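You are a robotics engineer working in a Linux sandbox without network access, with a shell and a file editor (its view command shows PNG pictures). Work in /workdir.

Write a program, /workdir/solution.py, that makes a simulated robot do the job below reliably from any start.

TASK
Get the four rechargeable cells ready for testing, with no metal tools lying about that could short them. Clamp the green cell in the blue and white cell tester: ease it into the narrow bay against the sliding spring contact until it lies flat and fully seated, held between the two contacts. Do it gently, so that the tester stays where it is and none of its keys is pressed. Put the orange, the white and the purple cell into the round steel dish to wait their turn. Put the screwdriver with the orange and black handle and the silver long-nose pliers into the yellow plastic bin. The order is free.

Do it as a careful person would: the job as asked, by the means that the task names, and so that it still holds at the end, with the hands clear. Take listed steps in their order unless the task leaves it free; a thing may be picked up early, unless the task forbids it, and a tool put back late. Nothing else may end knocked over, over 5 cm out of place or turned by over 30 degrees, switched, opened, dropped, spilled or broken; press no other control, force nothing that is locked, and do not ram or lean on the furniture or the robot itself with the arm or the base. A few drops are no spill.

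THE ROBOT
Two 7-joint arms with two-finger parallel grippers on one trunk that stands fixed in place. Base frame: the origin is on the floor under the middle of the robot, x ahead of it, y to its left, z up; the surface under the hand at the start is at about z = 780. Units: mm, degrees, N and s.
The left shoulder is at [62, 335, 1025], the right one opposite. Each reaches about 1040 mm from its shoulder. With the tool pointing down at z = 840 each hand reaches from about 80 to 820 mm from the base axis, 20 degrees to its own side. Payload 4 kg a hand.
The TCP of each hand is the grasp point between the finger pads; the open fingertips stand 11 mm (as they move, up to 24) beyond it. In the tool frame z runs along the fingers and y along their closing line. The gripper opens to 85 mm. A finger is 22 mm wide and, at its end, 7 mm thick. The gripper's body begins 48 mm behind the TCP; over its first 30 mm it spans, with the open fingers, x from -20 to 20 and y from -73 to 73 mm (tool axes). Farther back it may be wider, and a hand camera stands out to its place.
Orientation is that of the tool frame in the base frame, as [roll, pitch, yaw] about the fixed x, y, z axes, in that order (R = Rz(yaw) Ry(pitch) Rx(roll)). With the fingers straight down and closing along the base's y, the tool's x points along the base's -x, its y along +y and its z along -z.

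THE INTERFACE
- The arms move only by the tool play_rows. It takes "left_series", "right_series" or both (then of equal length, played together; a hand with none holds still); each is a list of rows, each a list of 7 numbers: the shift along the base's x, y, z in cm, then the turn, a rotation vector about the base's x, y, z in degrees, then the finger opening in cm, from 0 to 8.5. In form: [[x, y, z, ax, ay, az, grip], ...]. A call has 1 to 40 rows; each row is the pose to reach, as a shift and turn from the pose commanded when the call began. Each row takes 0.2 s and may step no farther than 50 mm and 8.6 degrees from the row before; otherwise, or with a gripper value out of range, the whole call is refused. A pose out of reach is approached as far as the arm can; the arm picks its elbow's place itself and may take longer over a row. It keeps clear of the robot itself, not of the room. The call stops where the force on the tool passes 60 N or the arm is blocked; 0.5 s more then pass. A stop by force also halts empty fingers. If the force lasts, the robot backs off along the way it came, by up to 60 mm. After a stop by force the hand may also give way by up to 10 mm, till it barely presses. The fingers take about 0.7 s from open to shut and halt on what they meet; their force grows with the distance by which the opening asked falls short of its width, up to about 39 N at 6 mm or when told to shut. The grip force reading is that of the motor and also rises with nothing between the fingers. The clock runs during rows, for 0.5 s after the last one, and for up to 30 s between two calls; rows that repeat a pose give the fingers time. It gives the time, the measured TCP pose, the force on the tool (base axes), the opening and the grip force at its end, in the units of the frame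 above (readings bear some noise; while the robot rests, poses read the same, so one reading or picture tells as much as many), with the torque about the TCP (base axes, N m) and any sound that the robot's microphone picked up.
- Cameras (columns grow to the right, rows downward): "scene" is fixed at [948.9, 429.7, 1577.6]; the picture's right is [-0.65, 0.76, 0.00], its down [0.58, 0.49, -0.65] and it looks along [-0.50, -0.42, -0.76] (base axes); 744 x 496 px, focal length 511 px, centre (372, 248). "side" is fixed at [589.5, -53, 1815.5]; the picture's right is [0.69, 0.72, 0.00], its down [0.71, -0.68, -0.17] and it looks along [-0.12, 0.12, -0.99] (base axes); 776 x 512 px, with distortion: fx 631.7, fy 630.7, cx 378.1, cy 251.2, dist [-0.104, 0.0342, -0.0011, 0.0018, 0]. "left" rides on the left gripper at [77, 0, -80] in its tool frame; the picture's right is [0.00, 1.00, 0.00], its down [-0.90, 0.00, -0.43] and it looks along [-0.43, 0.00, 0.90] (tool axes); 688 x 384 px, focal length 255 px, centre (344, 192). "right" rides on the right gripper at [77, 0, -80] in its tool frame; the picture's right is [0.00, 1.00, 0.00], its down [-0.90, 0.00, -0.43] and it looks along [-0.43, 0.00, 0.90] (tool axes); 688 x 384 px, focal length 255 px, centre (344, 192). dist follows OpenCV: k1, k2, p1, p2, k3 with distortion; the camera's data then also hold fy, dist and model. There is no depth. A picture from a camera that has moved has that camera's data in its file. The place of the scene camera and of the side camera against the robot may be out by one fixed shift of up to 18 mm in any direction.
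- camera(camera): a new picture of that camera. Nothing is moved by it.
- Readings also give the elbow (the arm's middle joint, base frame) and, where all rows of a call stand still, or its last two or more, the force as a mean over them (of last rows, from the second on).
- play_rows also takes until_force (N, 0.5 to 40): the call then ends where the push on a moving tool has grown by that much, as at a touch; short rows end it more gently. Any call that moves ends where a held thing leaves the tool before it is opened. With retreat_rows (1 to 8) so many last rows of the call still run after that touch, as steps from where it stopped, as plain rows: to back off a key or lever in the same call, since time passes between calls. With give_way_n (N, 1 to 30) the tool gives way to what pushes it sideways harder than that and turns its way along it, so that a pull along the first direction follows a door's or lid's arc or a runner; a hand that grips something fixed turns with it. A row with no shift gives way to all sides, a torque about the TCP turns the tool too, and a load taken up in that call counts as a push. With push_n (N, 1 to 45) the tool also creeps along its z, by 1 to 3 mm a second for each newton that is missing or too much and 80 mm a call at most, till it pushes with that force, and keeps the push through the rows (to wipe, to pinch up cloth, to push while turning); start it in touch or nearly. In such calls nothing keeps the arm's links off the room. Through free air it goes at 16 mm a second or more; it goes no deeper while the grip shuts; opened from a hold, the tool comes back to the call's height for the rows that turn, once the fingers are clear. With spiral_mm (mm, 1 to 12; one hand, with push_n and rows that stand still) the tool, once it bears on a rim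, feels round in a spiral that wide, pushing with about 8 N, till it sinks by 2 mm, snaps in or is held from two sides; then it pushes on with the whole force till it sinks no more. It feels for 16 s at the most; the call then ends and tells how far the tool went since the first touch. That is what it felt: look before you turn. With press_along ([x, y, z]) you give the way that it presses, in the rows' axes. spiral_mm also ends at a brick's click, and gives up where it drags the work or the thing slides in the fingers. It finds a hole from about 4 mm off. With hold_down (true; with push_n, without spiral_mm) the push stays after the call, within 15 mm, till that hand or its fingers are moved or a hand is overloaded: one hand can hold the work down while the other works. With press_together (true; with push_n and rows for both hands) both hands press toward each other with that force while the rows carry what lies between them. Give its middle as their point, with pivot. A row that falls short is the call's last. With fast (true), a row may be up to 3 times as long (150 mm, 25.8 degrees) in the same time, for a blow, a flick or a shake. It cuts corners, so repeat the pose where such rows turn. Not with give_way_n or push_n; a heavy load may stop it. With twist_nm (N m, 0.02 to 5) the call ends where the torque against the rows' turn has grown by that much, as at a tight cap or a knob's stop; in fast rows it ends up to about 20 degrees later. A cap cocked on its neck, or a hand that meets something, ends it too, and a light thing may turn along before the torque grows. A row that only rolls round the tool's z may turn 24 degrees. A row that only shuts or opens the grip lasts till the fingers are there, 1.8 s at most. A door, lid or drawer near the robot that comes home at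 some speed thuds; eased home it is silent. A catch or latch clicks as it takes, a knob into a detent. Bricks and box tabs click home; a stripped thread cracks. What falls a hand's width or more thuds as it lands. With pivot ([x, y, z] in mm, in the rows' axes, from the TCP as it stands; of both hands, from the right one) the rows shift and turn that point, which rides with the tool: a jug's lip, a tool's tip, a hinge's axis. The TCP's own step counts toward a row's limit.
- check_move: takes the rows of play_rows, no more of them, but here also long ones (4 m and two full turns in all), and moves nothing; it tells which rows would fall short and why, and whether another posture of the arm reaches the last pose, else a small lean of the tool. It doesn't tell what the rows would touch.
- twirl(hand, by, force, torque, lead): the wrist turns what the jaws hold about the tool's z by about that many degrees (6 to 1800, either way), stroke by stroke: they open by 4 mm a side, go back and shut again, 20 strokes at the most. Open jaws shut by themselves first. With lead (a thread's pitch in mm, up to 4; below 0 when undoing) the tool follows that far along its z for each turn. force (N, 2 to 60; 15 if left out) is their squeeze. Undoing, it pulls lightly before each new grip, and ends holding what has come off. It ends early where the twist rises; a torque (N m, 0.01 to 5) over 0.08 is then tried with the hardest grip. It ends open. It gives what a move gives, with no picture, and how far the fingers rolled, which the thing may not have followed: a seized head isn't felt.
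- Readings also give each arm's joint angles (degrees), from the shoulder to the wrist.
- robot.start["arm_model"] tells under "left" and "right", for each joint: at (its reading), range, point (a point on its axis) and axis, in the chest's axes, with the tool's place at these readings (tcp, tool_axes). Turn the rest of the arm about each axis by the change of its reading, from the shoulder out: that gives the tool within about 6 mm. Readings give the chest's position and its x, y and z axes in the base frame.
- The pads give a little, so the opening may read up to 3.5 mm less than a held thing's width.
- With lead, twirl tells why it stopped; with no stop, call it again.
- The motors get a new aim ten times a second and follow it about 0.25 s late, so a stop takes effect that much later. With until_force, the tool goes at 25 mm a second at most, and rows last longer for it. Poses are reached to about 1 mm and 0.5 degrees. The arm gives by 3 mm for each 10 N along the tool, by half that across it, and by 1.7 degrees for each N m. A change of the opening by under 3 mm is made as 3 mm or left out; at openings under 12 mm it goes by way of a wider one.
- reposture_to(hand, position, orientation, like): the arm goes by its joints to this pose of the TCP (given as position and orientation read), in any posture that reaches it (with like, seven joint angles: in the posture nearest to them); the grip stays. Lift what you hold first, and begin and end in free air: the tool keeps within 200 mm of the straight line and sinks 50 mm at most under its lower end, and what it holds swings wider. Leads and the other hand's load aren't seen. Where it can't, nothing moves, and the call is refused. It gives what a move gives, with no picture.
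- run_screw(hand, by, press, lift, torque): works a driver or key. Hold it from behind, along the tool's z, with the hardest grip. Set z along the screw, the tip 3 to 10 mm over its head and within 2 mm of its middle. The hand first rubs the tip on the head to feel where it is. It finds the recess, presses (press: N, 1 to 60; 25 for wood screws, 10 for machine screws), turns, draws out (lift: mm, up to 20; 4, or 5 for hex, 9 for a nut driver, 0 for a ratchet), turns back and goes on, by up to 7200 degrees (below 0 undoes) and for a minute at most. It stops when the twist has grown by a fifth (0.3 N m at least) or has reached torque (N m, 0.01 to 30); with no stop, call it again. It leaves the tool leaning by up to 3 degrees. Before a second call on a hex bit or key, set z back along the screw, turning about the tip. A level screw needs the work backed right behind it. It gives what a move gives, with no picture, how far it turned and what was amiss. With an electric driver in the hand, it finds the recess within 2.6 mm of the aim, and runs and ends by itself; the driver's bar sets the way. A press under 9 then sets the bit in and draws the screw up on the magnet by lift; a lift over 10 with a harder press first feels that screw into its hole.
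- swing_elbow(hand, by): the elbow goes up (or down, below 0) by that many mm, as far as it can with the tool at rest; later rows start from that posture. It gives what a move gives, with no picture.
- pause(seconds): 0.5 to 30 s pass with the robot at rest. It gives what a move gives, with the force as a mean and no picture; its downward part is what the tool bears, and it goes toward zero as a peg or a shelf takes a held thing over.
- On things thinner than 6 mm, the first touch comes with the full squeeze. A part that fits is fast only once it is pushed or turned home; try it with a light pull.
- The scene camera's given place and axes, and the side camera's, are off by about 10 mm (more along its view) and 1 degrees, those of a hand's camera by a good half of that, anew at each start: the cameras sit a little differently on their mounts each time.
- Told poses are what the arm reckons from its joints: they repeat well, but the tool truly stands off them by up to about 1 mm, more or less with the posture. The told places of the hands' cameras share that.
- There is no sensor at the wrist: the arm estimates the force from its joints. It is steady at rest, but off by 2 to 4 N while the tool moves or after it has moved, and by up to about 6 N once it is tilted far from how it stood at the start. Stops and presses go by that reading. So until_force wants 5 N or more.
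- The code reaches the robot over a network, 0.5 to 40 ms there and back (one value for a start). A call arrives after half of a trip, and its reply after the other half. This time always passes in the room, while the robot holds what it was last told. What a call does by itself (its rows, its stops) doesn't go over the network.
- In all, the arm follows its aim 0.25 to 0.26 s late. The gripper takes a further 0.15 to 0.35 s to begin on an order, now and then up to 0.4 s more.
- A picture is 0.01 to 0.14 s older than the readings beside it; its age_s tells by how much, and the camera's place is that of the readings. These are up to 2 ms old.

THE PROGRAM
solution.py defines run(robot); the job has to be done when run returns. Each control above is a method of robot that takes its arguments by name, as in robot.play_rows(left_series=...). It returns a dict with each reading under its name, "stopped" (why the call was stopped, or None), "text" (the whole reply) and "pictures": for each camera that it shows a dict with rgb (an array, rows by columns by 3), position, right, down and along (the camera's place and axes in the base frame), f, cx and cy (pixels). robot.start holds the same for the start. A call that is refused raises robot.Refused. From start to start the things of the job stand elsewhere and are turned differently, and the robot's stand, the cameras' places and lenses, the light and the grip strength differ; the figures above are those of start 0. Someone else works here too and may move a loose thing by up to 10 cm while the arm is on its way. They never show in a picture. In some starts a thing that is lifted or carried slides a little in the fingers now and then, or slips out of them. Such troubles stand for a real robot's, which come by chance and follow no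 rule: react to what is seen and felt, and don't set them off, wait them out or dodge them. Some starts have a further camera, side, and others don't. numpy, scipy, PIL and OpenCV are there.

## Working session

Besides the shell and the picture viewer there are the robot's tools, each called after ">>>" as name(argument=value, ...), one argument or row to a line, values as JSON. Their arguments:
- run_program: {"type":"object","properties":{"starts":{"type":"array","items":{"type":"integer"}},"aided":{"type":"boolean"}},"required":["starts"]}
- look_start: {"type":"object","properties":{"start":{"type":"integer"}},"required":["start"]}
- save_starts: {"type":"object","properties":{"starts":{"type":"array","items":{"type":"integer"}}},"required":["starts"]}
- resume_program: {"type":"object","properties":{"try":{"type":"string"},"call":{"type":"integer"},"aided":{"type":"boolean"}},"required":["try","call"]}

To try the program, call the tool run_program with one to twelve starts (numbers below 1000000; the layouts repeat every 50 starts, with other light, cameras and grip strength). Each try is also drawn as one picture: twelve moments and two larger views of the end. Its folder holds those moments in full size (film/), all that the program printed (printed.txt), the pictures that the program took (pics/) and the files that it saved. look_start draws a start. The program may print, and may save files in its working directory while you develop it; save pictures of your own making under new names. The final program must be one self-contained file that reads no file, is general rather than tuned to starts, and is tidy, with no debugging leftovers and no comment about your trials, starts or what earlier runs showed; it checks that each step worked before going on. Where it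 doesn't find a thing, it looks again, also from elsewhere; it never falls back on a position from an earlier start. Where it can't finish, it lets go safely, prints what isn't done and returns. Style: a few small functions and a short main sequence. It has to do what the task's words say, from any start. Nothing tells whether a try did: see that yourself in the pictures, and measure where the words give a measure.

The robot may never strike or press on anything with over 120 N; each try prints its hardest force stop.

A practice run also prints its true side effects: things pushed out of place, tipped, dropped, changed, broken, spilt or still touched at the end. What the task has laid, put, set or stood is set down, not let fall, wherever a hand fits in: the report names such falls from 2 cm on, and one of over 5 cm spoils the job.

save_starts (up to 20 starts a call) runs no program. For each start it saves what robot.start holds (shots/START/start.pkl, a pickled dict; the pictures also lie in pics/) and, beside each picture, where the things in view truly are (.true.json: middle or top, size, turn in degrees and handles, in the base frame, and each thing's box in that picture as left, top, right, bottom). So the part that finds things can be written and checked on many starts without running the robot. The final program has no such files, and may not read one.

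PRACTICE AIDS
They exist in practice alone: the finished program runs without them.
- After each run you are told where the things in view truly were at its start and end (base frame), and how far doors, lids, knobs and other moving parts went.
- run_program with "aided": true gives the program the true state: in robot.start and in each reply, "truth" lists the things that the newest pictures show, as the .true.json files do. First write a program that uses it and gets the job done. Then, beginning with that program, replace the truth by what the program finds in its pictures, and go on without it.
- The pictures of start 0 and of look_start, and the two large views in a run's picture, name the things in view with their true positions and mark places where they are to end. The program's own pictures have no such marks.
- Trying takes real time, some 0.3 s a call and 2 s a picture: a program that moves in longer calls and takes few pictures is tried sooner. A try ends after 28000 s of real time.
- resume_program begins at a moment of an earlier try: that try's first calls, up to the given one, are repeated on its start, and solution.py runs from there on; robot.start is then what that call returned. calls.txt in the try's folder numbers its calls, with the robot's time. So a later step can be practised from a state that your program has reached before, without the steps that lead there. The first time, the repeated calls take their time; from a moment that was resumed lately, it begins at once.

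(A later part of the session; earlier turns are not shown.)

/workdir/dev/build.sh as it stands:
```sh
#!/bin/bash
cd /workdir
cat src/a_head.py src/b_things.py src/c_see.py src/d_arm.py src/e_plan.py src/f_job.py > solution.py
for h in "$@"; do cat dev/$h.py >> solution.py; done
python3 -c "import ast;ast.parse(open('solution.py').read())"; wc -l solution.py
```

```bash
cd /workdir; awk 'length>120{print FILENAME": "FNR": "length}' solution.py; python3 -m pyflakes solution.py 2>&1 | head; cat dev/tr.py dev/hook_log.py | head -80; cat dev/rep.py; ls runs | sed 's/.*start//' | sort -n | uniq | tr '\n' ' '; dev/build.sh tr hook_log
```

```text
python3.13: No module named pyflakes
import numpy as np
NAMES={'green cell':'green rechargeable cell','orange cell':'orange rechargeable cell','white cell':'white rechargeable cell','purple cell':'purple rechargeable cell',
 'tester':'cell tester bay','dish':'steel parts dish','bin':'hardware bin','screwdriver':'cross screwdriver','pliers':'long-nose pliers'}
def true_xyzyaw(name,T):
    t=T.get(NAMES[name])
    if t is None: return None
    c=np.array(t.get('centre',t.get('top')),float); yaw=t['yaw']
    d=lambda a:np.array([np.cos(np.radians(a)),np.sin(np.radians(a)),0])
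    z=c[2]-{'screwdriver':15,'pliers':3.5,'dish':21,'bin':62,'tester':18}.get(name,7)
    if name=='screwdriver': c=c-58*d(yaw)
    elif name=='pliers': c=c+28.2*d(yaw+90)+20.3*d(yaw+180); yaw+=102.4
    elif name=='tester': yaw+=89.5
    else: yaw+=90
    return c[0],c[1],z,yaw

# ======== DEV LOGGING
import pickle as _pk, time as _tm, sys as _sys, traceback as _tb
_LOG = []; _TRUTH = {}; _OUT = []; _ARMS = {}; _JOB = [None]; _THINGS = []
_print = print
def note(*a): _OUT.append(' '.join(str(np.round(x, 2 if np.max(np.abs(x)) < 2 else 1)) if isinstance(x, (float, np.floating, np.ndarray)) else str(x) for x in a))
def print(*a): note('PRINT', *a); _print(*a)
def _stack():
    f = _sys._getframe(2); names = []
    while f and len(names) < 4:
        n = f.f_code.co_name
        if n[0] not in '_<': names.append(n)
        f = f.f_back
    return '/'.join(names[::-1])
_init0 = Arm.__init__
def _init(self, *a): _init0(self, *a); _ARMS[self.side] = self
Arm.__init__ = _init
_read0 = Arm.read
def _read(self, reply):
    _read0(self, reply); self.reply = reply
    if hasattr(self, 'aim'):
        note('  ', reply['time_s'], self.side, _stack(), self.pose[:3, 3], 'gap', self.gap, 'F', np.array(reply[self.side + '_force']), 'j7', reply[self.side + '_joint angles'][6], (reply['stopped'] or '')[:90], 'OOR' if 'out of reach' in reply['text'] else '')
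Arm.read = _read
_view0 = View.__init__
def _view(self, pic, arm):
    _view0(self, pic, arm)
    _LOG.append(dict(pic={k: v for k, v in pic.items() if k != 'rgb'}, side=arm.side, tool=arm.pose, gap=arm.gap, truth=dict(_TRUTH), tag=_stack(), mount=arm.mount,
                     load=arm.load and arm.load.name, grasp=arm.grasp and tuple(arm.grasp), job=_JOB[0], known={t.name: t.pose for t in _THINGS}))
    self.index = len(_LOG) - 1; self.truth = dict(_TRUTH); note('LOOK', self.index, _LOG[-1]['tag'])
View.__init__ = _view
class _Robot:
    def __init__(self, robot): self._robot = robot
    def __getattr__(self, name): return getattr(self._robot, name)
    def camera(self, **k):
        r = self._robot.camera(**k); _TRUTH.clear(); _TRUTH.update({t['name']: t for t in r.get('truth') or []}); return r
_thing0 = Thing.__init__
def _thing(self, *a, **k): _thing0(self, *a, **k); _THINGS.append(self)
Thing.__init__ = _thing
_spot0 = spot
def spot(thing, views, things):
    before = thing.pose; m = _spot0(thing, views, things)
    t = next((t for t in (true_xyzyaw(thing.name, v.truth) for v in views[::-1]) if t), None); e = ''
    if m and t:
        d = inverse(frame(*t)) @ thing.pose; a = 0 if thing.name == 'dish' else (heading(d) + 90) % 180 - 90 if 'cell' in thing.name else heading(d)
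        e = f"err {np.round(d[:3, 3], 1)} {a:.1f}" + (' BAD' if np.hypot(*d[:2, 3]) > 6 or abs(a) > 6 else '')
    note('    SPOT', thing.name, f'{m:.2f}', *([thing.pose[:3, 3], float(heading(thing.pose))] if m else []), e, f'JUMP {apart(before, thing.pose):.0f}' if m and before is not None and apart(before, thing.pose) > 6 else '',
         'open' + str([s is thing.shape for s in thing.shapes].index(True)) if thing.shape is not thing.shapes[0] else '')
    return m
_fit0 = fit
def fit(views, shape, model, slack, *a, **k):
    r = _fit0(views, shape, model, slack, *a, **k)
    if len(slack) != 4: note('    FIT', {3: 'gauge', 5: 'seat', 9: 'mount'}[len(slack)], r[0], f'{r[1]:.2f}')
    return r
_pg0 = plan_grasp
def plan_grasp(arm, thing, things):
    g = _pg0(arm, thing, things); note('    GRASP', arm.side, float(g.merit), g.tool[:3, 3], Rotation.from_matrix((g.tool @ DOWN)[:3, :3]).as_euler('xyz', degrees=True), g.width); return g
_pp0 = plan_placing
def plan_placing(arm, *a):
    p = _pp0(arm, *a); note('    PLACE', arm.side, float(p.merit), p.thing[:3, 3], float(heading(p.thing))); return p
_transfer0 = transfer
def transfer(arms, thing, *a):
    _JOB[0] = thing.name; note('JOB', thing.name); r = _transfer0(arms, thing, *a); _JOB[0] = None; return r
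_run0 = run
def run(robot):
    t0 = _tm.time(); c0 = _tm.process_time()
    try: _run0(_Robot(robot))
import sys,glob,pickle,re,numpy as np
for r in sorted(glob.glob(f'/workdir/runs/{sys.argv[1]}_*')):
    t=open(r+'/log.txt').read(); L=pickle.load(open(r+'/log.pkl','rb'))
    bad=[l.strip()[5:] for l in t.split('\n') if 'BAD' in l]
    seat=[l.strip()[9:] for l in t.split('\n') if 'FIT seat' in l]
    sp=[e['truth'].get('tester spring contact',{}).get('now') for e in L if 'check_seat' in e['tag']]
    print(r.split('/')[-1],'looks',len(L),'seat',seat,'spring',sp[-1:], re.findall(r'REAL.*',t), 'OOR' if 'OOR' in t else '')
    for b in bad[:4]: print('    ',b)
0 1 2 3 4 5 6 7 8 9 10 11 12 13 14 15 16 17 18 19 20 21 22 23 24 25 26 27 28 29 30 31 32 33 34 50 51 52 53 54 55 56 57 58 59 60 61 62 63 64 65 66 67 68 78 81 110 1088 solution.py
```

>>> run_program(
  starts=[69,70,71,72,73,74,75,76],
  aided=true,
)

```text
start 69: the program ran to its end; ended at 523 s after 220 calls; force stops 0; side effects: none; picture: runs/029_start69/film.png
truly, at the start (base frame, mm): green rechargeable cell middle [296.0, 24.0, 787.0], turned -175.0 degrees; cell tester bay top [414.0, -107.0, 798.0], turned -78.0 degrees; orange rechargeable cell middle [260.0, -30.0, 787.0], turned -90.0 degrees; steel parts dish middle [570.0, 210.0, 801.0], turned -90.0 degrees; white rechargeable cell middle [604.0, -65.0, 787.0], turned 114.0 degrees; purple rechargeable cell middle [370.0, -10.0, 787.0], turned -90.0 degrees; cross screwdriver middle [530.0, 60.0, 795.0], turned -10.0 degrees; hardware bin middle [335.0, 215.0, 842.0], turned -90.0 degrees; long-nose pliers middle [714.0, 191.0, 783.0], turned -171.0 degrees; tester spring contact middle [390.0, -112.0, 804.0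], slid to -0.0 (shut 0.0, open 4.0); inlet wire middle [314.0, -243.0, 817.0]; tester off button middle [408.0, -129.0, 800.0], slid to -0.0 (shut 0.0, open 2.0); tester zero button middle [420.0, -126.0, 800.0], slid to -0.0 (shut 0.0, open 2.0); tester hold button middle [432.0, -125.0, 800.0], slid to -0.0 (shut 0.0, open 2.0); earth wire middle [325.0, -233.0, 806.0]; tester test button middle [445.0, -123.0, 800.0], slid to -0.0 (shut 0.0, open 2.0)
truly, at the end (base frame, mm): green rechargeable cell middle [416.0, -107.0, 805.0], turned 102.0 degrees; cell tester bay top [416.0, -107.0, 798.0], turned -78.0 degrees; orange rechargeable cell middle [549.0, 187.0, 801.0], turned 37.0 degrees; steel parts dish middle [570.0, 210.0, 801.0], turned -90.0 degrees; white rechargeable cell middle [593.0, 191.0, 801.0], turned 176.0 degrees; purple rechargeable cell middle [551.0, 238.0, 801.0], turned 176.0 degrees; cross screwdriver middle [337.0, 226.0, 806.0], turned 19.0 degrees; hardware bin middle [335.0, 215.0, 842.0], turned -90.0 degrees; long-nose pliers middle [309.0, 215.0, 787.0], turned -123.0 degrees; red link wire middle [278.0, -460.0, 849.0]; black link wire middle [270.0, -456.0, 846.0]; red link wire middle [281.0, -449.0, 846.0]; black link wire middle [284.0, -461.0, 839.0]; fan wire middle [316.0, -480.0, 839.0]; red meter wire middle [325.0, -486.0, 835.0]; black meter wire middle [328.0, -487.0, 834.0]
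truly, parts that move: tester spring contact slides from 0 (shut) to 4 (open) mm: -0 at the start, -0 to 0.5 on the way, 0.5 at the end; tester off button slides from 0 (shut) to 2 (open) mm: -0 at the start, -0 to -0 on the way, -0 at the end; tester zero button slides from 0 (shut) to 2 (open) mm: -0 at the start, -0 to -0 on the way, -0 at the end; tester hold button slides from 0 (shut) to 2 (open) mm: -0 at the start, -0 to -0 on the way, -0 at the end; tester test button slides from 0 (shut) to 2 (open) mm: -0 at the start, -0 to -0 on the way, -0 at the end; pliers handle turns from 0 (shut) to 28 (open) degrees: -0 at the start, -0 to -0 on the way, 0 at the end; mains fan rotor turns from 0 (shut) to 360 (open) degrees: -0 at the start, -0 to -0 on the way, -0 at the end; tester on button slides from 0 (shut) to 2 (open) mm: -0 at the start, -0 to -0 on the way, -0 at the end
white cell: it has slid in the fingers

start 70: the program ran to its end; ended at 564 s after 232 calls; force stops 0; side effects: none; picture: runs/029_start70/film.png
truly, at the start (base frame, mm): green rechargeable cell middle [260.0, -29.0, 787.0], turned 1.0 degrees; cell tester bay top [414.0, -207.0, 798.0], turned -78.0 degrees; orange rechargeable cell middle [257.0, -149.0, 787.0], turned -91.0 degrees; steel parts dish middle [570.0, 110.0, 801.0], turned -90.0 degrees; white rechargeable cell middle [583.0, -159.0, 787.0], turned -109.0 degrees; purple rechargeable cell middle [423.0, -109.0, 787.0], turned 55.0 degrees; cross screwdriver middle [541.0, -9.0, 795.0], turned -173.0 degrees; hardware bin middle [335.0, 115.0, 842.0], turned -90.0 degrees; long-nose pliers middle [710.0, 40.0, 783.0], turned 0.0 degrees; inlet wire middle [314.0, -343.0, 817.0];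 tester off button middle [408.0, -229.0, 800.0], slid to -0.0 (shut 0.0, open 2.0); tester zero button middle [420.0, -226.0, 800.0], slid to -0.0 (shut 0.0, open 2.0); tester hold button middle [432.0, -225.0, 800.0], slid to -0.0 (shut 0.0, open 2.0); earth wire middle [325.0, -333.0, 806.0]; tester test button middle [445.0, -223.0, 800.0], slid to -0.0 (shut 0.0, open 2.0); tester on button middle [459.0, -221.0, 800.0], slid to -0.0 (shut 0.0, open 2.0)
truly, at the end (base frame, mm): green rechargeable cell middle [415.0, -207.0, 805.0], turned 102.0 degrees; cell tester bay top [414.0, -207.0, 798.0], turned -78.0 degrees; orange rechargeable cell middle [577.0, 136.0, 801.0], turned -26.0 degrees; steel parts dish middle [570.0, 110.0, 801.0], turned -90.0 degrees; white rechargeable cell middle [537.0, 136.0, 801.0], turned -7.0 degrees; purple rechargeable cell middle [580.0, 86.0, 801.0], turned 174.0 degrees; cross screwdriver middle [332.0, 104.0, 807.0], turned -30.0 degrees; hardware bin middle [335.0, 115.0, 842.0], turned -90.0 degrees; long-nose pliers middle [351.0, 122.0, 787.0], turned 67.0 degrees; red link wire middle [278.0, -560.0, 849.0]; red link wire middle [281.0, -549.0, 846.0]; black link wire middle [270.0, -556.0, 846.0]; sensor wire middle [347.0, -482.0, 835.0]; black link wire middle [284.0, -561.0, 839.0]; fan wire middle [316.0, -580.0, 839.0]; red meter wire middle [325.0, -586.0, 835.0]
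truly, parts that move: tester off button slides from 0 (shut) to 2 (open) mm: -0 at the start, -0 to -0 on the way, -0 at the end; tester zero button slides from 0 (shut) to 2 (open) mm: -0 at the start, -0 to -0 on the way, -0 at the end; tester hold button slides from 0 (shut) to 2 (open) mm: -0 at the start, -0 to -0 on the way, -0 at the end; tester test button slides from 0 (shut) to 2 (open) mm: -0 at the start, -0 to -0 on the way, -0 at the end; tester on button slides from 0 (shut) to 2 (open) mm: -0 at the start, -0 to -0 on the way, -0 at the end; pliers handle turns from 0 (shut) to 28 (open) degrees: -0 at the start, -0 to 0.6 on the way, 0 at the end; alcohol spray trigger turns from 0 (shut) to 20 (open) degrees: -0 at the start, -0 to -0 on the way, -0 at the end; tester spring contact slides from 0 (shut) to 4 (open) mm: -0 at the start, -0 to 0.5 on the way, 0.5 at the end
pliers: it has slipped from the fingers

start 71: the program ran to its end; ended at 540 s after 218 calls; force stops 0; side effects: none; picture: runs/029_start71/film.png
truly, at the start (base frame, mm): green rechargeable cell middle [380.0, 60.0, 787.0], turned -90.0 degrees; cell tester bay top [514.0, -107.0, 798.0], turned -78.0 degrees; orange rechargeable cell middle [343.0, -12.0, 787.0], turned -27.0 degrees; steel parts dish middle [651.0, 213.0, 801.0], turned 99.0 degrees; white rechargeable cell middle [700.0, -50.0, 787.0], turned -90.0 degrees; purple rechargeable cell middle [470.0, -10.0, 787.0], turned -90.0 degrees; cross screwdriver middle [630.0, 60.0, 795.0], turned -10.0 degrees; hardware bin middle [411.0, 189.0, 842.0], turned 92.0 degrees; long-nose pliers middle [810.0, 140.0, 783.0], turned 0.0 degrees; inlet wire middle [414.0, -243.0, 817.0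]; mains fan rotor middle [373.0, -203.0, 800.0], turned to -0.0 degrees (shut 0.0, open 360.0); earth wire middle [425.0, -233.0, 806.0]; brown live wire middle [412.0, -246.0, 806.0]; black mains panel middle [367.0, -207.0, 799.0], turned -90.0 degrees; tester spring contact middle [490.0, -112.0, 804.0], slid to -0.0 (shut 0.0, open 4.0); shielding bag with spare parts middle [456.0, -130.0, 786.0], turned -90.0 degrees
truly, at the end (base frame, mm): green rechargeable cell middle [514.0, -107.0, 805.0], turned -78.0 degrees; cell tester bay top [513.0, -107.0, 798.0], turned -78.0 degrees; orange rechargeable cell middle [644.0, 180.0, 801.0], turned 10.0 degrees; steel parts dish middle [651.0, 213.0, 801.0], turned 99.0 degrees; white rechargeable cell middle [685.0, 206.0, 801.0], turned -151.0 degrees; purple rechargeable cell middle [616.0, 224.0, 801.0], turned -151.0 degrees; cross screwdriver middle [409.0, 201.0, 806.0], turned 162.0 degrees; hardware bin middle [411.0, 189.0, 842.0], turned 92.0 degrees; long-nose pliers middle [432.0, 214.0, 787.0], turned 89.0 degrees; black link wire middle [370.0, -456.0, 846.0]; red link wire middle [378.0, -460.0, 849.0]; red link wire middle [381.0, -449.0, 846.0]; yellow control board middle [323.0, -450.0, 815.0], turned -90.0 degrees; black link wire middle [384.0, -461.0, 839.0]; fan wire middle [416.0, -480.0, 839.0]; red meter wire middle [425.0, -486.0, 835.0]
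truly, parts that move: mains fan rotor turns from 0 (shut) to 360 (open) degrees: -0 at the start, -0 to -0 on the way, -0 at the end; tester spring contact slides from 0 (shut) to 4 (open) mm: -0 at the start, -0 to 1.1 on the way, 0.4 at the end; output fan rotor turns from 0 (shut) to 360 (open) degrees: -0 at the start, -0 to -0 on the way, -0 at the end; pliers handle turns from 0 (shut) to 28 (open) degrees: -0 at the start, -0 to 0.1 on the way, 0.1 at the end; tester on button slides from 0 (shut) to 2 (open) mm: -0 at the start, -0 to -0 on the way, -0 at the end; tester test button slides from 0 (shut) to 2 (open) mm: -0 at the start, -0 to -0 on the way, -0 at the end; tester hold button slides from 0 (shut) to 2 (open) mm: -0 at the start, -0 to -0 on the way, -0 at the end; tester zero button slides from 0 (shut) to 2 (open) mm: -0 at the start, -0 to -0 on the way, -0 at the end

start 72: the program ran to its end; ended at 521 s after 218 calls; force stops 0; side effects: none; picture: runs/029_start72/film.png
truly, at the start (base frame, mm): green rechargeable cell middle [320.0, -47.0, 787.0], turned 90.0 degrees; cell tester bay top [464.0, -157.0, 798.0], turned -78.0 degrees; orange rechargeable cell middle [310.0, -80.0, 787.0], turned -90.0 degrees; steel parts dish middle [620.0, 160.0, 801.0], turned -90.0 degrees; white rechargeable cell middle [651.0, -114.0, 787.0], turned 77.0 degrees; purple rechargeable cell middle [437.0, -71.0, 787.0], turned -151.0 degrees; cross screwdriver middle [491.0, -2.0, 795.0], turned 4.0 degrees; hardware bin middle [385.0, 165.0, 842.0], turned -90.0 degrees; long-nose pliers middle [776.0, 104.0, 783.0], turned -164.0 degrees; inlet wire middle [364.0, -293.0, 817.0]; tester off button middle [458.0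, -179.0, 800.0], slid to -0.0 (shut 0.0, open 2.0); tester zero button middle [470.0, -176.0, 800.0], slid to -0.0 (shut 0.0, open 2.0); earth wire middle [375.0, -283.0, 806.0]; tester hold button middle [482.0, -175.0, 800.0], slid to -0.0 (shut 0.0, open 2.0); tester test button middle [495.0, -173.0, 800.0], slid to -0.0 (shut 0.0, open 2.0); brown live wire middle [362.0, -296.0, 806.0]
truly, at the end (base frame, mm): green rechargeable cell middle [465.0, -157.0, 805.0], turned 102.0 degrees; cell tester bay top [464.0, -157.0, 798.0], turned -78.0 degrees; orange rechargeable cell middle [646.0, 136.0, 801.0], turned -44.0 degrees; steel parts dish middle [620.0, 160.0, 801.0], turned -90.0 degrees; white rechargeable cell middle [599.0, 145.0, 801.0], turned -153.0 degrees; purple rechargeable cell middle [641.0, 175.0, 801.0], turned -94.0 degrees; cross screwdriver middle [375.0, 171.0, 801.0], turned 149.0 degrees; hardware bin middle [385.0, 165.0, 842.0], turned -90.0 degrees; long-nose pliers middle [361.0, 176.0, 787.0], turned -103.0 degrees; red link wire middle [328.0, -510.0, 849.0]; black link wire middle [320.0, -506.0, 846.0]; red link wire middle [331.0, -499.0, 846.0]; black link wire middle [334.0, -511.0, 839.0]; yellow control board middle [273.0, -500.0, 815.0], turned -90.0 degrees; fan wire middle [366.0, -530.0, 839.0]; sensor wire middle [397.0, -432.0, 835.0]
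truly, parts that move: tester off button slides from 0 (shut) to 2 (open) mm: -0 at the start, -0 to -0 on the way, -0 at the end; tester zero button slides from 0 (shut) to 2 (open) mm: -0 at the start, -0 to -0 on the way, -0 at the end; tester hold button slides from 0 (shut) to 2 (open) mm: -0 at the start, -0 to -0 on the way, -0 at the end; tester test button slides from 0 (shut) to 2 (open) mm: -0 at the start, -0 to -0 on the way, -0 at the end; pliers handle turns from 0 (shut) to 28 (open) degrees: -0 at the start, -0 to 0.6 on the way, 0.6 at the end; mains fan rotor turns from 0 (shut) to 360 (open) degrees: -0 at the start, -0 to -0 on the way, -0 at the end; tester on button slides from 0 (shut) to 2 (open) mm: -0 at the start, -0 to -0 on the way, -0 at the end; tester spring contact slides from 0 (shut) to 4 (open) mm: -0 at the start, -0 to 0.5 on the way, 0.5 at the end

start 73: the program ran to its end; ended at 529 s after 218 calls; force stops 0; side effects: none; picture: runs/029_start73/film.png
truly, at the start (base frame, mm): green rechargeable cell middle [330.0, 10.0, 787.0], turned -90.0 degrees; cell tester bay top [464.0, -157.0, 798.0], turned -78.0 degrees; orange rechargeable cell middle [297.0, -65.0, 787.0], turned -163.0 degrees; steel parts dish middle [630.0, 180.0, 801.0], turned 78.0 degrees; white rechargeable cell middle [650.0, -100.0, 787.0], turned -90.0 degrees; purple rechargeable cell middle [414.0, -43.0, 787.0], turned -69.0 degrees; cross screwdriver middle [564.0, -35.0, 795.0], turned -7.0 degrees; hardware bin middle [388.0, 157.0, 842.0], turned 72.0 degrees; long-nose pliers middle [762.0, 140.0, 783.0], turned -3.0 degrees; inlet wire middle [364.0, -293.0, 817.0]; mains fan rotor middle [323.0, -253.0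, 800.0], turned to -0.0 degrees (shut 0.0, open 360.0); earth wire middle [375.0, -283.0, 806.0]; brown live wire middle [362.0, -296.0, 806.0]; black mains panel middle [317.0, -257.0, 799.0], turned -90.0 degrees; shielding bag with spare parts middle [406.0, -180.0, 786.0], turned -90.0 degrees; tester hold button middle [482.0, -175.0, 800.0], slid to -0.0 (shut 0.0, open 2.0)
truly, at the end (base frame, mm): green rechargeable cell middle [465.0, -157.0, 805.0], turned -78.0 degrees; cell tester bay top [465.0, -157.0, 798.0], turned -78.0 degrees; orange rechargeable cell middle [630.0, 156.0, 801.0], turned -133.0 degrees; steel parts dish middle [630.0, 180.0, 801.0], turned 78.0 degrees; white rechargeable cell middle [592.0, 194.0, 801.0], turned 146.0 degrees; purple rechargeable cell middle [656.0, 198.0, 801.0], turned 166.0 degrees; cross screwdriver middle [380.0, 146.0, 803.0], turned -178.0 degrees; hardware bin middle [388.0, 157.0, 842.0], turned 72.0 degrees; long-nose pliers middle [387.0, 204.0, 787.0], turned 50.0 degrees; red link wire middle [328.0, -510.0, 849.0]; black link wire middle [320.0, -506.0, 846.0]; red link wire middle [331.0, -499.0, 846.0]; black link wire middle [334.0, -511.0, 839.0]; yellow control board middle [273.0, -500.0, 815.0], turned -90.0 degrees; fan wire middle [366.0, -530.0, 839.0]; sensor wire middle [397.0, -432.0, 835.0]
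truly, parts that move: mains fan rotor turns from 0 (shut) to 360 (open) degrees: -0 at the start, -0 to -0 on the way, -0 at the end; tester hold button slides from 0 (shut) to 2 (open) mm: -0 at the start, -0 to -0 on the way, -0 at the end; pliers handle turns from 0 (shut) to 28 (open) degrees: -0 at the start, -0 to 0.9 on the way, 0.9 at the end; tester off button slides from 0 (shut) to 2 (open) mm: -0 at the start, -0 to -0 on the way, -0 at the end; tester zero button slides from 0 (shut) to 2 (open) mm: -0 at the start, -0 to -0 on the way, -0 at the end; tester on button slides from 0 (shut) to 2 (open) mm: -0 at the start, -0 to -0 on the way, -0 at the end; tester test button slides from 0 (shut) to 2 (open) mm: -0 at the start, -0 to -0 on the way, -0 at the end; tester spring contact slides from 0 (shut) to 4 (open) mm: -0 at the start, -0 to 0.5 on the way, 0.5 at the end
white cell: it has slid in the fingers

start 74: the program ran to its end; ended at 526 s after 216 calls; force stops 0; side effects: none; picture: runs/029_start74/film.png
truly, at the start (base frame, mm): green rechargeable cell middle [311.0, 74.0, 787.0], turned 99.0 degrees; cell tester bay top [464.0, -107.0, 798.0], turned -78.0 degrees; orange rechargeable cell middle [324.0, -34.0, 787.0], turned -71.0 degrees; steel parts dish middle [598.0, 204.0, 801.0], turned -91.0 degrees; white rechargeable cell middle [652.0, -35.0, 787.0], turned 158.0 degrees; purple rechargeable cell middle [420.0, -10.0, 787.0], turned -90.0 degrees; cross screwdriver middle [512.0, 78.0, 795.0], turned 174.0 degrees; hardware bin middle [347.0, 232.0, 842.0], turned 93.0 degrees; long-nose pliers middle [805.0, 228.0, 783.0], turned -97.0 degrees; tester off button middle [458.0, -129.0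, 800.0], slid to -0.0 (shut 0.0, open 2.0); tester zero button middle [470.0, -126.0, 800.0], slid to -0.0 (shut 0.0, open 2.0); tester hold button middle [482.0, -125.0, 800.0], slid to -0.0 (shut 0.0, open 2.0); shielding bag with spare parts middle [406.0, -130.0, 786.0], turned -90.0 degrees; inlet wire middle [364.0, -243.0, 817.0]; tester test button middle [495.0, -123.0, 800.0], slid to -0.0 (shut 0.0, open 2.0); mains fan rotor middle [323.0, -203.0, 800.0], turned to -0.0 degrees (shut 0.0, open 360.0)
truly, at the end (base frame, mm): green rechargeable cell middle [465.0, -109.0, 805.0], turned 103.0 degrees; cell tester bay top [465.0, -110.0, 798.0], turned -77.0 degrees; orange rechargeable cell middle [615.0, 233.0, 801.0], turned -157.0 degrees; steel parts dish middle [598.0, 204.0, 801.0], turned -91.0 degrees; white rechargeable cell middle [612.0, 176.0, 801.0], turned -176.0 degrees; purple rechargeable cell middle [576.0, 231.0, 801.0], turned -176.0 degrees; cross screwdriver middle [346.0, 221.0, 804.0], turned -147.0 degrees; hardware bin middle [347.0, 232.0, 842.0], turned 93.0 degrees; long-nose pliers middle [391.0, 220.0, 787.0], turned -68.0 degrees; red link wire middle [328.0, -460.0, 849.0]; black link wire middle [320.0, -456.0, 846.0]; red link wire middle [331.0, -449.0, 846.0]; black link wire middle [334.0, -461.0, 839.0]; fan wire middle [366.0, -480.0, 839.0]; yellow control board middle [273.0, -450.0, 815.0], turned -90.0 degrees; red meter wire middle [375.0, -486.0, 835.0]
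truly, parts that move: tester off button slides from 0 (shut) to 2 (open) mm: -0 at the start, -0 to -0 on the way, -0 at the end; tester zero button slides from 0 (shut) to 2 (open) mm: -0 at the start, -0 to -0 on the way, -0 at the end; tester hold button slides from 0 (shut) to 2 (open) mm: -0 at the start, -0 to -0 on the way, -0 at the end; tester test button slides from 0 (shut) to 2 (open) mm: -0 at the start, -0 to -0 on the way, -0 at the end; mains fan rotor turns from 0 (shut) to 360 (open) degrees: -0 at the start, -0 to -0 on the way, -0 at the end; alcohol spray trigger turns from 0 (shut) to 20 (open) degrees: -0 at the start, -0 to -0 on the way, -0 at the end; tester on button slides from 0 (shut) to 2 (open) mm: -0 at the start, -0 to -0 on the way, -0 at the end; tester spring contact slides from 0 (shut) to 4 (open) mm: -0 at the start, -0 to 0.5 on the way, 0.4 at the end

start 75: the program ran to its end; ended at 540 s after 231 calls; force stops 0; side effects: none; picture: runs/029_start75/film.png
truly, at the start (base frame, mm): green rechargeable cell middle [313.0, -6.0, 787.0], turned -36.0 degrees; cell tester bay top [414.0, -157.0, 798.0], turned -78.0 degrees; orange rechargeable cell middle [302.0, -90.0, 787.0], turned -99.0 degrees; steel parts dish middle [570.0, 160.0, 801.0], turned -90.0 degrees; white rechargeable cell middle [599.0, -81.0, 787.0], turned 68.0 degrees; purple rechargeable cell middle [424.0, -66.0, 787.0], turned 60.0 degrees; cross screwdriver middle [530.0, 10.0, 795.0], turned -10.0 degrees; hardware bin middle [335.0, 165.0, 842.0], turned -90.0 degrees; long-nose pliers middle [743.0, 171.0, 783.0], turned 98.0 degrees; tester spring contact middle [390.0, -162.0, 804.0], slid to -0.0 (shut 0.0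, open 4.0); tester hold button middle [432.0, -175.0, 800.0], slid to -0.0 (shut 0.0, open 2.0); tester test button middle [445.0, -173.0, 800.0], slid to -0.0 (shut 0.0, open 2.0); tester zero button middle [420.0, -176.0, 800.0], slid to -0.0 (shut 0.0, open 2.0); tester on button middle [459.0, -171.0, 800.0], slid to -0.0 (shut 0.0, open 2.0); tester off button middle [408.0, -179.0, 800.0], slid to -0.0 (shut 0.0, open 2.0); blue and white cell tester middle [455.0, -160.0, 795.0], turned -90.0 degrees
truly, at the end (base frame, mm): green rechargeable cell middle [414.0, -157.0, 805.0], turned -78.0 degrees; cell tester bay top [414.0, -157.0, 798.0], turned -78.0 degrees; orange rechargeable cell middle [591.0, 144.0, 801.0], turned -92.0 degrees; steel parts dish middle [570.0, 160.0, 801.0], turned -90.0 degrees; white rechargeable cell middle [606.0, 176.0, 801.0], turned 49.0 degrees; purple rechargeable cell middle [530.0, 153.0, 801.0], turned 48.0 degrees; cross screwdriver middle [339.0, 173.0, 803.0], turned 15.0 degrees; hardware bin middle [335.0, 165.0, 842.0], turned -90.0 degrees; long-nose pliers middle [319.0, 176.0, 787.0], turned 91.0 degrees; red link wire middle [278.0, -510.0, 849.0]; black link wire middle [270.0, -506.0, 846.0]; red link wire middle [281.0, -499.0, 846.0]; black link wire middle [284.0, -511.0, 839.0]; fan wire middle [316.0, -530.0, 839.0]; sensor wire middle [347.0, -432.0, 835.0]; red meter wire middle [325.0, -536.0, 835.0]
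truly, parts that move: tester spring contact slides from 0 (shut) to 4 (open) mm: -0 at the start, -0 to 0.9 on the way, 0.5 at the end; tester hold button slides from 0 (shut) to 2 (open) mm: -0 at the start, -0 to -0 on the way, -0 at the end; tester test button slides from 0 (shut) to 2 (open) mm: -0 at the start, -0 to -0 on the way, -0 at the end; tester zero button slides from 0 (shut) to 2 (open) mm: -0 at the start, -0 to -0 on the way, -0 at the end; tester on button slides from 0 (shut) to 2 (open) mm: -0 at the start, -0 to -0 on the way, -0 at the end; tester off button slides from 0 (shut) to 2 (open) mm: -0 at the start, -0 to -0 on the way, -0 at the end; pliers handle turns from 0 (shut) to 28 (open) degrees: -0 at the start, -0 to 2.7 on the way, 2.7 at the end; alcohol spray trigger turns from 0 (shut) to 20 (open) degrees: -0 at the start, -0 to -0 on the way, -0 at the end
pliers: the arm did not get there
pliers: it has slipped from the fingers
pliers: lost sight of the pliers
white cell: it has slid in the fingers

start 76: the program ran to its end; ended at 520 s after 216 calls; force stops 0; side effects: none; picture: runs/029_start76/film.png
truly, at the start (base frame, mm): green rechargeable cell middle [316.0, -11.0, 787.0], turned -35.0 degrees; cell tester bay top [464.0, -157.0, 798.0], turned -78.0 degrees; orange rechargeable cell middle [325.0, -71.0, 787.0], turned -78.0 degrees; steel parts dish middle [628.0, 147.0, 801.0], turned 2.0 degrees; white rechargeable cell middle [654.0, -85.0, 787.0], turned 166.0 degrees; purple rechargeable cell middle [444.0, -62.0, 787.0], turned -123.0 degrees; cross screwdriver middle [557.0, 21.0, 795.0], turned -9.0 degrees; hardware bin middle [385.0, 165.0, 842.0], turned -90.0 degrees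; long-nose pliers middle [754.0, 13.0, 783.0], turned 80.0 degrees; tester off button middle [458.0, -179.0, 800.0], slid to -0.0 (shut 0.0, open 2.0); inlet wire middle [364.0, -293.0, 817.0]; tester zero button middle [470.0, -176.0, 800.0], slid to -0.0 (shut 0.0, open 2.0); mains fan rotor middle [323.0, -253.0, 800.0], turned to -0.0 degrees (shut 0.0, open 360.0); shielding bag with spare parts middle [406.0, -180.0, 786.0], turned -90.0 degrees; tester hold button middle [482.0, -175.0, 800.0], slid to -0.0 (shut 0.0, open 2.0); earth wire middle [375.0, -283.0, 806.0]
truly, at the end (base frame, mm): green rechargeable cell middle [465.0, -156.0, 805.0], turned -78.0 degrees; cell tester bay top [464.0, -157.0, 798.0], turned -78.0 degrees; orange rechargeable cell middle [665.0, 127.0, 801.0], turned -32.0 degrees; steel parts dish middle [628.0, 147.0, 801.0], turned 2.0 degrees; white rechargeable cell middle [594.0, 120.0, 801.0], turned -112.0 degrees; purple rechargeable cell middle [649.0, 175.0, 801.0], turned -72.0 degrees; cross screwdriver middle [374.0, 174.0, 807.0], turned 148.0 degrees; hardware bin middle [385.0, 165.0, 842.0], turned -90.0 degrees; long-nose pliers middle [359.0, 165.0, 787.0], turned -123.0 degrees; red link wire middle [328.0, -510.0, 849.0]; black link wire middle [320.0, -506.0, 846.0]; red link wire middle [331.0, -499.0, 846.0]; black link wire middle [334.0, -511.0, 839.0]; yellow control board middle [273.0, -500.0, 815.0], turned -90.0 degrees; fan wire middle [366.0, -530.0, 839.0]; sensor wire middle [397.0, -432.0, 835.0]
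truly, parts that move: tester off button slides from 0 (shut) to 2 (open) mm: -0 at the start, -0 to -0 on the way, -0 at the end; tester zero button slides from 0 (shut) to 2 (open) mm: -0 at the start, -0 to -0 on the way, -0 at the end; mains fan rotor turns from 0 (shut) to 360 (open) degrees: -0 at the start, -0 to -0 on the way, -0 at the end; tester hold button slides from 0 (shut) to 2 (open) mm: -0 at the start, -0 to -0 on the way, -0 at the end; pliers handle turns from 0 (shut) to 28 (open) degrees: -0 at the start, -0 to 0.2 on the way, 0.2 at the end; tester on button slides from 0 (shut) to 2 (open) mm: -0 at the start, -0 to -0 on the way, -0 at the end; tester test button slides from 0 (shut) to 2 (open) mm: -0 at the start, -0 to -0 on the way, -0 at the end; tester spring contact slides from 0 (shut) to 4 (open) mm: -0 at the start, -0 to 0.5 on the way, 0.5 at the end
```

```bash
cd /workdir; python3 dev/rep.py 029; grep -n -B8 -A42 "did not get there" runs/029_start75/log.txt | cut -c1-220
```

```text
029_start69 looks 58 seat ['[ 1.32 -0.48 -0.47  0.7   0.59] 0.87'] spring [0.5] ['REAL 444.1 CPU 54.1'] 
     bin 0.91 [333.7 209.1 780. ] -0.44 err [-1.3 -5.9  0. ] -0.4 BAD
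029_start70 looks 59 seat ['[ 1.33 -0.4  -0.57  0.06  0.65] 0.88'] spring [0.5] ['REAL 495.9 CPU 58.8'] 
     bin 0.88 [341.1 112.8 780. ] 0.5 err [ 6.1 -2.2  0. ] 0.5 BAD
     tester 0.92 [ 412.5 -200.   780. ] 11.8 err [-0.1  7.2  0. ] 0.3 BAD
029_start71 looks 57 seat ['[-0.39 -0.61 -0.44  0.32  0.32] 0.83'] spring [0.4] ['REAL 477.5 CPU 61.1'] 
     bin 0.88 [412.9 182.6 780. ] -177.6 err [-1.6  6.5  0. ] 0.4 BAD
     tester 0.92 [518.4 -97.5 780. ] 12.1 err [6.2 8.4 0. ] 0.6 BAD
     screwdriver 0.71 [461.5 189.5 783.5] 163.7 err [ 4.5 -5.3 -7.5] 1.7 BAD JUMP 7
029_start72 looks 57 seat ['[ 1.3  -0.68 -0.75 -0.13  0.47] 0.84'] spring [0.5] ['REAL 462.2 CPU 53.8'] 
029_start73 looks 58 seat ['[-0.51  0.04 -1.1  -0.04 -0.41] 0.88'] spring [0.5] ['REAL 499.5 CPU 61.8'] 
029_start74 looks 57 seat ['[ 1.36 -0.05 -0.6  -1.61  1.94] 0.90'] spring [0.4] ['REAL 481.8 CPU 60.9'] 
     tester 0.94 [ 458.7 -109.8  780. ] 11.9 err [-5.8 -1.7  0. ] 0.4 BAD
029_start75 looks 60 seat ['[-0.19 -0.3  -0.68 -0.35  0.61] 0.81'] spring [0.5] ['REAL 492.3 CPU 66.6'] 
     bin 0.92 [339.5 160.3 780. ] -0.38 err [ 4.5 -4.7  0. ] -0.4 BAD
     tester 0.94 [ 417. -163.  780.] 11.0 err [ 1.8 -6.5  0. ] -0.5 BAD
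     pliers 0.44 [286.4 159.3 783.5] -171.8 err [ 3.6 -5.1  0. ] -5.2 BAD
029_start76 looks 57 seat ['[-0.25  0.41 -1.02  0.04  0.37] 0.84'] spring [0.5] ['REAL 454.5 CPU 56.1'] 
     dish 0.57 [633.3 144.1 780. ] 57.6 err [-3.1 -5.1  0. ] 0.0 BAD
70-   155.4 left pick_up/lift/move/follow [720.1 148.7 849.3] gap 16.3 F [ 0.3 -0.2  0.1] j7 -32.6  
71-   156.9 left pick_up/lift/move/follow [702.6  37.2 873.4] gap 16.3 F [ 1.3  1.1 -0.7] j7 -42.9  
72-   158.0 left lift/rise/move/follow [694.9  40.9 903.9] gap 16.3 F [ 0.3 -0.3 -1. ] j7 -42.8  
73-   159.1 left lift/rise/move/follow [668.7  52.7 989.2] gap 16.3 F [ 0.5 -1.2 -1.9] j7 -42.8  
74-LOOK 18 bring_home/pick_up/lift/look
75-    FIT gauge [0.32 1.33 0.3 ] 0.85
76-    PLACE left 7.5 [-15.7   0.    3.5] -170.0
77-   164.2 left approach/travel/swing/follow [327.9 163.8 991.9] gap 0.0 F [-0.5 -0.9  0. ] j7 -45.9 stopped (left hand): the held thing left the tool; the commanded pose is now the measured  
78:PRINT pliers: the arm did not get there
79-    PLACE left 7.5 [-15.7   0.    3.5] 170.0
80-   166.2 left approach/travel/swing/follow [322.3 165.1 989.9] gap 0.0 F [ 0.9 -1.1  0.6] j7 -25.5  
81-   167.5 left check_hold/set_grip/move/follow [322.4 165.  989.9] gap 0.0 F [ 0.9 -1.1  0.6] j7 -25.5  
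82-   169.2 left release/set_grip/move/follow [322.4 165.  989.9] gap 24.8 F [ 0.9 -1.   0.6] j7 -25.5  
83-PRINT pliers: it has slipped from the fingers
84-    GRASP left 6.3 [ 0.3 -0.  24.6] [0. 9. 0.] 17
85-    PLACE left 5.6 [7.8 0.  3.5] 10.0
86-    GRASP right 2.1 [ 4.8 -0.  25. ] [ 0. 20.  0.] 17
87-    PLACE right 4.5 [-15.7   0.    3.5] -170.0
88-   176.1 left pick_up/travel/swing/follow [717.7 148.2 989.6] gap 24.8 F [ 0.2 -0.6  0.9] j7 -31.3  
89-   177.8 left pick_up/set_grip/move/follow [717.6 148.1 989.9] gap 32.8 F [ 0.1 -0.4  0.5] j7 -31.3  
90-LOOK 19 bring_home/pick_up/confirm/look
91-    SPOT dish 0.78 [571.9 160.7 780. ] 179.5 err [1.9 0.7 0. ] 0.0  
92-    SPOT pliers 0.00   
93-PRINT pliers: lost sight of the pliers
94-   182.9 left overlook/travel/swing/follow [347.6 126.5 990.1] gap 32.8 F [ 0.4  0.4 -0.5] j7 -90.6  
95-   184.0 left travel/lower/move/follow [347.7 126.9 974.4] gap 32.8 F [-0.1  0.1  0.3] j7 -92.1  
96-LOOK 20 survey/scan/overlook/look
97-   184.8 left swing/rise/move/follow [347.4 127.1 990.4] gap 32.8 F [ 0.1 -0.3 -0.1] j7 -90.4  
98-   188.6 left overlook/travel/swing/follow [682.1  79.6 989.6] gap 32.8 F [ 0.5  0.8 -0.7] j7 -60.4  
99-   189.7 left travel/lower/move/follow [682.1  79.4 974.5] gap 32.8 F [0.7 0.  0.6] j7 -60.5  
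100-LOOK 21 survey/scan/overlook/look
101-   190.5 left swing/rise/move/follow [683.1  79.8 989.6] gap 32.8 F [-0.5 -0.6 -0.8] j7 -60.5  
102-   194.7 left travel/park/swing/follow [ 249.3  449.8 1150. ] gap 32.8 F [ 0.4 -0.7 -0.2] j7 4.8  
103-   199.2 right overlook/travel/swing/follow [ 379.5 -119.6  989.4] gap 85.1 F [-0.1 -0.2 -0.5] j7 81.9  
104-   200.1 right travel/lower/move/follow [ 379.8 -120.1  981.9] gap 85.1 F [0.  0.2 0.3] j7 82.5  
105-LOOK 22 survey/scan/overlook/look
106-   202.8 right overlook/travel/swing/follow [ 625.4 -130.8  990.1] gap 85.1 F [-1.4  1.7 -0.3] j7 75.9  
107-   203.6 right travel/lower/move/follow [ 625.3 -130.8  981.1] gap 85.1 F [0.1 0.3 2. ] j7 76.2  
108-LOOK 23 survey/scan/overlook/look
109-    SPOT pliers 0.91 [289.2 156.2 783.5] -167.7 err [ 1.7 -1.5  0. ] -1.1  
110-JOB screwdriver
111-    GRASP left 8.0 [-0.   0.  28.5] [  0.  -0. 180.] 32
112-    PLACE left 5.0 [-54.9  24.5   3.5] -20.0
113-    GRASP right 8.0 [-0.   0.  28.5] [  0.  -0. 180.] 32
114-    PLACE right 6.4 [-54.9 -18.4   3.5] 30.0
115-   218.3 right pick_up/travel/swing/follow [472.6  19.6 989.9] gap 85.1 F [-0.5  0.6  0.5] j7 -50.4  
116-   220.2 right pick_up/set_grip/move/follow [472.6  19.6 989.9] gap 48.3 F [-0.5  0.5  0.5] j7 -50.4  
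117-LOOK 24 bring_home/pick_up/confirm/look
118-    SPOT bin 0.72 [334.6 164.5 780. ] -0.07 err [-0.4 -0.5  0. ] -0.1  
119-    SPOT dish 0.72 [570.1 160.3 780. ] 179.6 err [0.1 0.3 0. ] 0.0  
120-    SPOT tester 0.92 [ 413.9 -157.2  780. ] 11.8 err [-0.2 -0.1  0. ] 0.3  
```

```bash
cd /workdir; sed -n '/JOB green/,$p' runs/029_start74/log.txt | cut -c1-200 | head -70; cat dev/tmove.py
```

```text
JOB green cell
    GRASP left 8.0 [ 0.  -0.  27.5] [  0.  -0. 180.] 14
    GRASP right 8.0 [ 0.  -0.  27.5] [  0.  -0. 180.] 14
   391.4 left travel/park/swing/follow [ 250.1  449.4 1149.9] gap 85.1 F [ 1.   0.4 -0.4] j7 4.9  
   396.3 right pick_up/travel/swing/follow [311.4  73.9 989.9] gap 85.1 F [ 1.5 -1.5 -0.2] j7 -51.0  
   398.4 right pick_up/set_grip/move/follow [311.3  74.  989.9] gap 30.1 F [ 1.2 -1.2  0.2] j7 -50.7  
LOOK 46 bring_home/pick_up/confirm/look
    SPOT bin 0.96 [346.9 231.7 780. ] -177.1 err [0.1 0.3 0. ] -0.1  
    SPOT green cell 0.96 [311.5  73.6 780. ] 9.2 err [-0.4  0.4  0. ] 0.2  
    SPOT screwdriver 0.67 [391.8 257.6 783.5] -143.1 err [-0.3 -5.7 -5.5] 3.9  
    SPOT pliers 0.00   
   405.4 right pick_up/lower/move/follow [311.5  73.8 857. ] gap 30.1 F [0.  0.6 0.9] j7 -51.6  
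LOOK 47 bring_home/pick_up/confirm/look
    SPOT bin 0.00   
    SPOT green cell 0.96 [311.5  73.4 780. ] 9.1 err [-0.4  0.6  0. ] 0.1  
    SPOT screwdriver 0.00   
    SPOT pliers 0.00   
   407.3 right bring_home/pick_up/move/follow [311.4  73.  847.6] gap 30.1 F [0.9 0.3 0.5] j7 -51.7  
   409.4 right pick_up/lower/move/follow [311.2  73.1 807. ] gap 30.1 F [0.3 0.4 0. ] j7 -51.9  
   411.4 right pick_up/set_grip/move/follow [311.2  73.  806.9] gap 14.1 F [0.3 0.4 0. ] j7 -52.0  
   412.7 right pick_up/lift/move/follow [311.6  72.9 852.5] gap 14.1 F [ 1.   0.  -1.9] j7 -51.5  
   414.0 right pick_up/lift/move/follow [391.1  73.5 877.1] gap 14.1 F [ 0.3 -0.1 -0.3] j7 -43.7  
   415.1 right lift/rise/move/follow [391.2  73.4 907.8] gap 14.1 F [ 1.9  0.6 -1.8] j7 -43.5  
   416.2 right lift/rise/move/follow [391.6  73.3 990.1] gap 14.1 F [ 0.6 -0.8 -0.3] j7 -43.1  
LOOK 48 bring_home/pick_up/lift/look
    FIT gauge [ 0.35 -0.26  0.81] 0.94
   418.4 right approach/travel/swing/follow [ 467.  -106.7  989.8] gap 14.1 F [-0.3  1.  -2. ] j7 -15.3  
LOOK 49 seat/approach/confirm/look
    FIT gauge [-0.24 -0.06  0.24] 0.95
    SPOT tester 0.91 [ 463.8 -107.2  780. ] 11.8 err [-0.2 -0.1  0. ] 0.3  
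   423.8 right approach/lower/move/follow [ 466.6 -106.4  872. ] gap 14.1 F [1.4 0.1 0.7] j7 -14.7  
LOOK 50 seat/approach/confirm/look
    FIT gauge [ 0.21 -0.05 -0.39] 0.94
    SPOT tester 0.97 [ 463.7 -107.5  780. ] 11.8 err [-0.4 -0.5  0. ] 0.3  
   424.6 right bring_home/seat/move/follow [ 467.2 -107.4  857.7] gap 14.1 F [-0.1 -1.   0.6] j7 -14.5  
   426.2 right seat/lower/move/follow [ 467.1 -107.1  832.8] gap 14.1 F [1.  0.4 1.2] j7 -14.4  
   427.9 right bring_home/seat/move/follow [ 471.  -106.1  832.5] gap 14.1 F [-1.  -1.3  0.6] j7 -14.3  
   429.2 right bring_home/seat/move/follow [ 470.7 -106.   829.9] gap 14.1 F [ 2.1 -0.5  2. ] j7 -14.4  
   430.4 right bring_home/seat/move/follow [ 468.6 -105.9  829.2] gap 14.1 F [ 2.3 -0.3  2.6] j7 -16.1  
   431.9 right bring_home/seat/move/follow [ 466.7 -107.3  829.1] gap 14.1 F [ 2.3 -0.3  3.8] j7 -16.1  
   433.4 right release/set_grip/move/follow [ 465.5 -107.6  828.8] gap 22.1 F [-0.3 -1.9  3.2] j7 -16.2  
   434.5 right bring_home/seat/move/follow [ 465.3 -107.1  854. ] gap 22.1 F [-0.1 -0.1 -1.4] j7 -16.3  
   436.2 right press/set_grip/move/follow [ 465.3 -107.1  854. ] gap 0.0 F [-0.1 -0.2 -1.3] j7 -16.3  
   436.9 right seat/press/move/follow [ 471.1 -106.1  848.2] gap 0.0 F [0.6 0.8 0.2] j7 -16.7  
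   439.0 right seat/press/move/follow [ 471.1 -106.4  835.7] gap 0.0 F [0.7 0.2 4.9] j7 -16.7  
   439.9 right seat/press/move/follow [ 471.1 -106.4  847.9] gap 0.0 F [ 0.2 -0.1 -1.5] j7 -16.7  
   440.6 right seat/press/move/follow [ 456.9 -109.2  848.9] gap 0.0 F [ 2.3  0.8 -1.4] j7 -17.2  
   442.8 right seat/press/move/follow [ 457.  -109.3  835.5] gap 0.0 F [-0.4  0.   5.5] j7 -17.3  
   443.7 right seat/press/move/follow [ 456.8 -109.4  848. ] gap 0.0 F [-0.2  0.6 -1.5] j7 -17.2  
   444.8 right press/rise/move/follow [ 456.8 -109.5  878.3] gap 0.0 F [ 0.6  0.4 -0.9] j7 -17.2  
   445.9 right press/rise/move/follow [ 456.7 -109.6  989.9] gap 0.0 F [-0.1  0.7 -0.6] j7 -17.2  
   448.0 right press/set_grip/move/follow [ 456.8 -109.3  989.7] gap 85.1 F [ 0.2  0.7 -0.8] j7 -17.2  
   452.7 right check_seat/travel/swing/follow [ 463.7 -107.4  990.5] gap 85.1 F [ 0.4 -0.1 -0.8] j7 -96.4  
   458.6 right travel/lower/move/follow [ 462.9 -107.4  854.4] gap 85.1 F [1.2 1.2 0.2] j7 -92.4  
LOOK 51 bring_home/seat/check_seat/look
   459.8 right swing/rise/move/follow [ 463.6 -107.7  885.2] gap 85.1 F [ 0.9 -0.7 -2.2] j7 -93.4  
   461.1 right swing/rise/move/follow [ 463.5 -108.   990.5] gap 85.1 F [ 0.7  0.4 -1. ] j7 -96.6  
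   469.9 right check_seat/travel/swing/follow [ 463.5 -107.3  990.1] gap 85.1 F [ 0.4  1.7 -1.3] j7 64.1  
   475.8 right travel/lower/move/follow [ 463.  -107.6  854.5] gap 85.1 F [ 0.   0.9 -0.4] j7 59.7  
LOOK 52 bring_home/seat/check_seat/look
    SPOT tester 0.98 [ 465.1 -109.9  780. ] 12.7 err [0.1 0.1 0. ] 0.2  
    FIT seat [ 1.36 -0.05 -0.6  -1.61  1.94] 0.90
   477.1 right swing/rise/move/follow [ 463.6 -107.4  884.9] gap 85.1 F [ 0.1  1.4 -0.3] j7 60.5  
   478.4 right swing/rise/move/follow [ 463.9 -107.3  990.7] gap 85.1 F [ 0.2  0.5 -1.8] j7 64.2  
   482.4 right travel/park/swing/follow [ 249.8 -450.1 1150. ] gap 85.1 F [ 1.4  1.3 -0.9] j7 5.0  
   487.2 left overlook/travel/swing/follow [319.7 286.9 990.6] gap 85.1 F [-1.1 -0.1 -0.1] j7 85.8  
LOOK 53 run/recheck/overlook/look
   495.9 left overlook/travel/swing/follow [292.2 205.2 990.2] gap 85.1 F [ 0.7 -1.4  0.1] j7 -69.7  
LOOK 54 run/recheck/overlook/look
    SPOT bin 0.93 [346.9 232.1 780. ] -177.1 err [ 0.1 -0.1  0. ] -0.1  
import sys
from vis import *
for run in sorted(r for q in sys.argv[1].split('|') for r in glob.glob('/workdir/runs/'+q)):
    L=pickle.load(open(run+'/log.pkl','rb'))
    a=[i for i,e in enumerate(L) if 'seat/approach' in e['tag']]; b=[i for i,e in enumerate(L) if 'check_seat' in e['tag']]
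    if not a or not b: continue
    A,B=L[b[0]]['known']['tester'],L[min(b[1]+1,len(L)-1)]['known']['tester']; d=inverse(A)@B
    TA,TB=tpose(L[a[-1]],'tester'),tpose(L[b[-1]],'tester'); t=inverse(TA)@TB if TA is not None and TB is not None else np.eye(4)
    g=L[b[0]]['grasp'][1]; e=Rotation.from_matrix((g@DOWN)[:3,:3]).as_euler('xyz',degrees=True)
    c=inverse(B)@L[min(b[1]+1,len(L)-1)]['known']['green cell']
    tc=tpose(L[a[-1]],'green cell'); tg=inverse(tc)@L[a[-1]]['tool']
    print(run.split('/')[-1],'seen',np.round([d[0,3],d[1,3],heading(d)],1),'true',np.round([t[0,3],t[1,3],heading(t)],1),'grasp',np.round(g[:3,3],1),np.round(e),'cell',np.round(c[:2,3],1))
```

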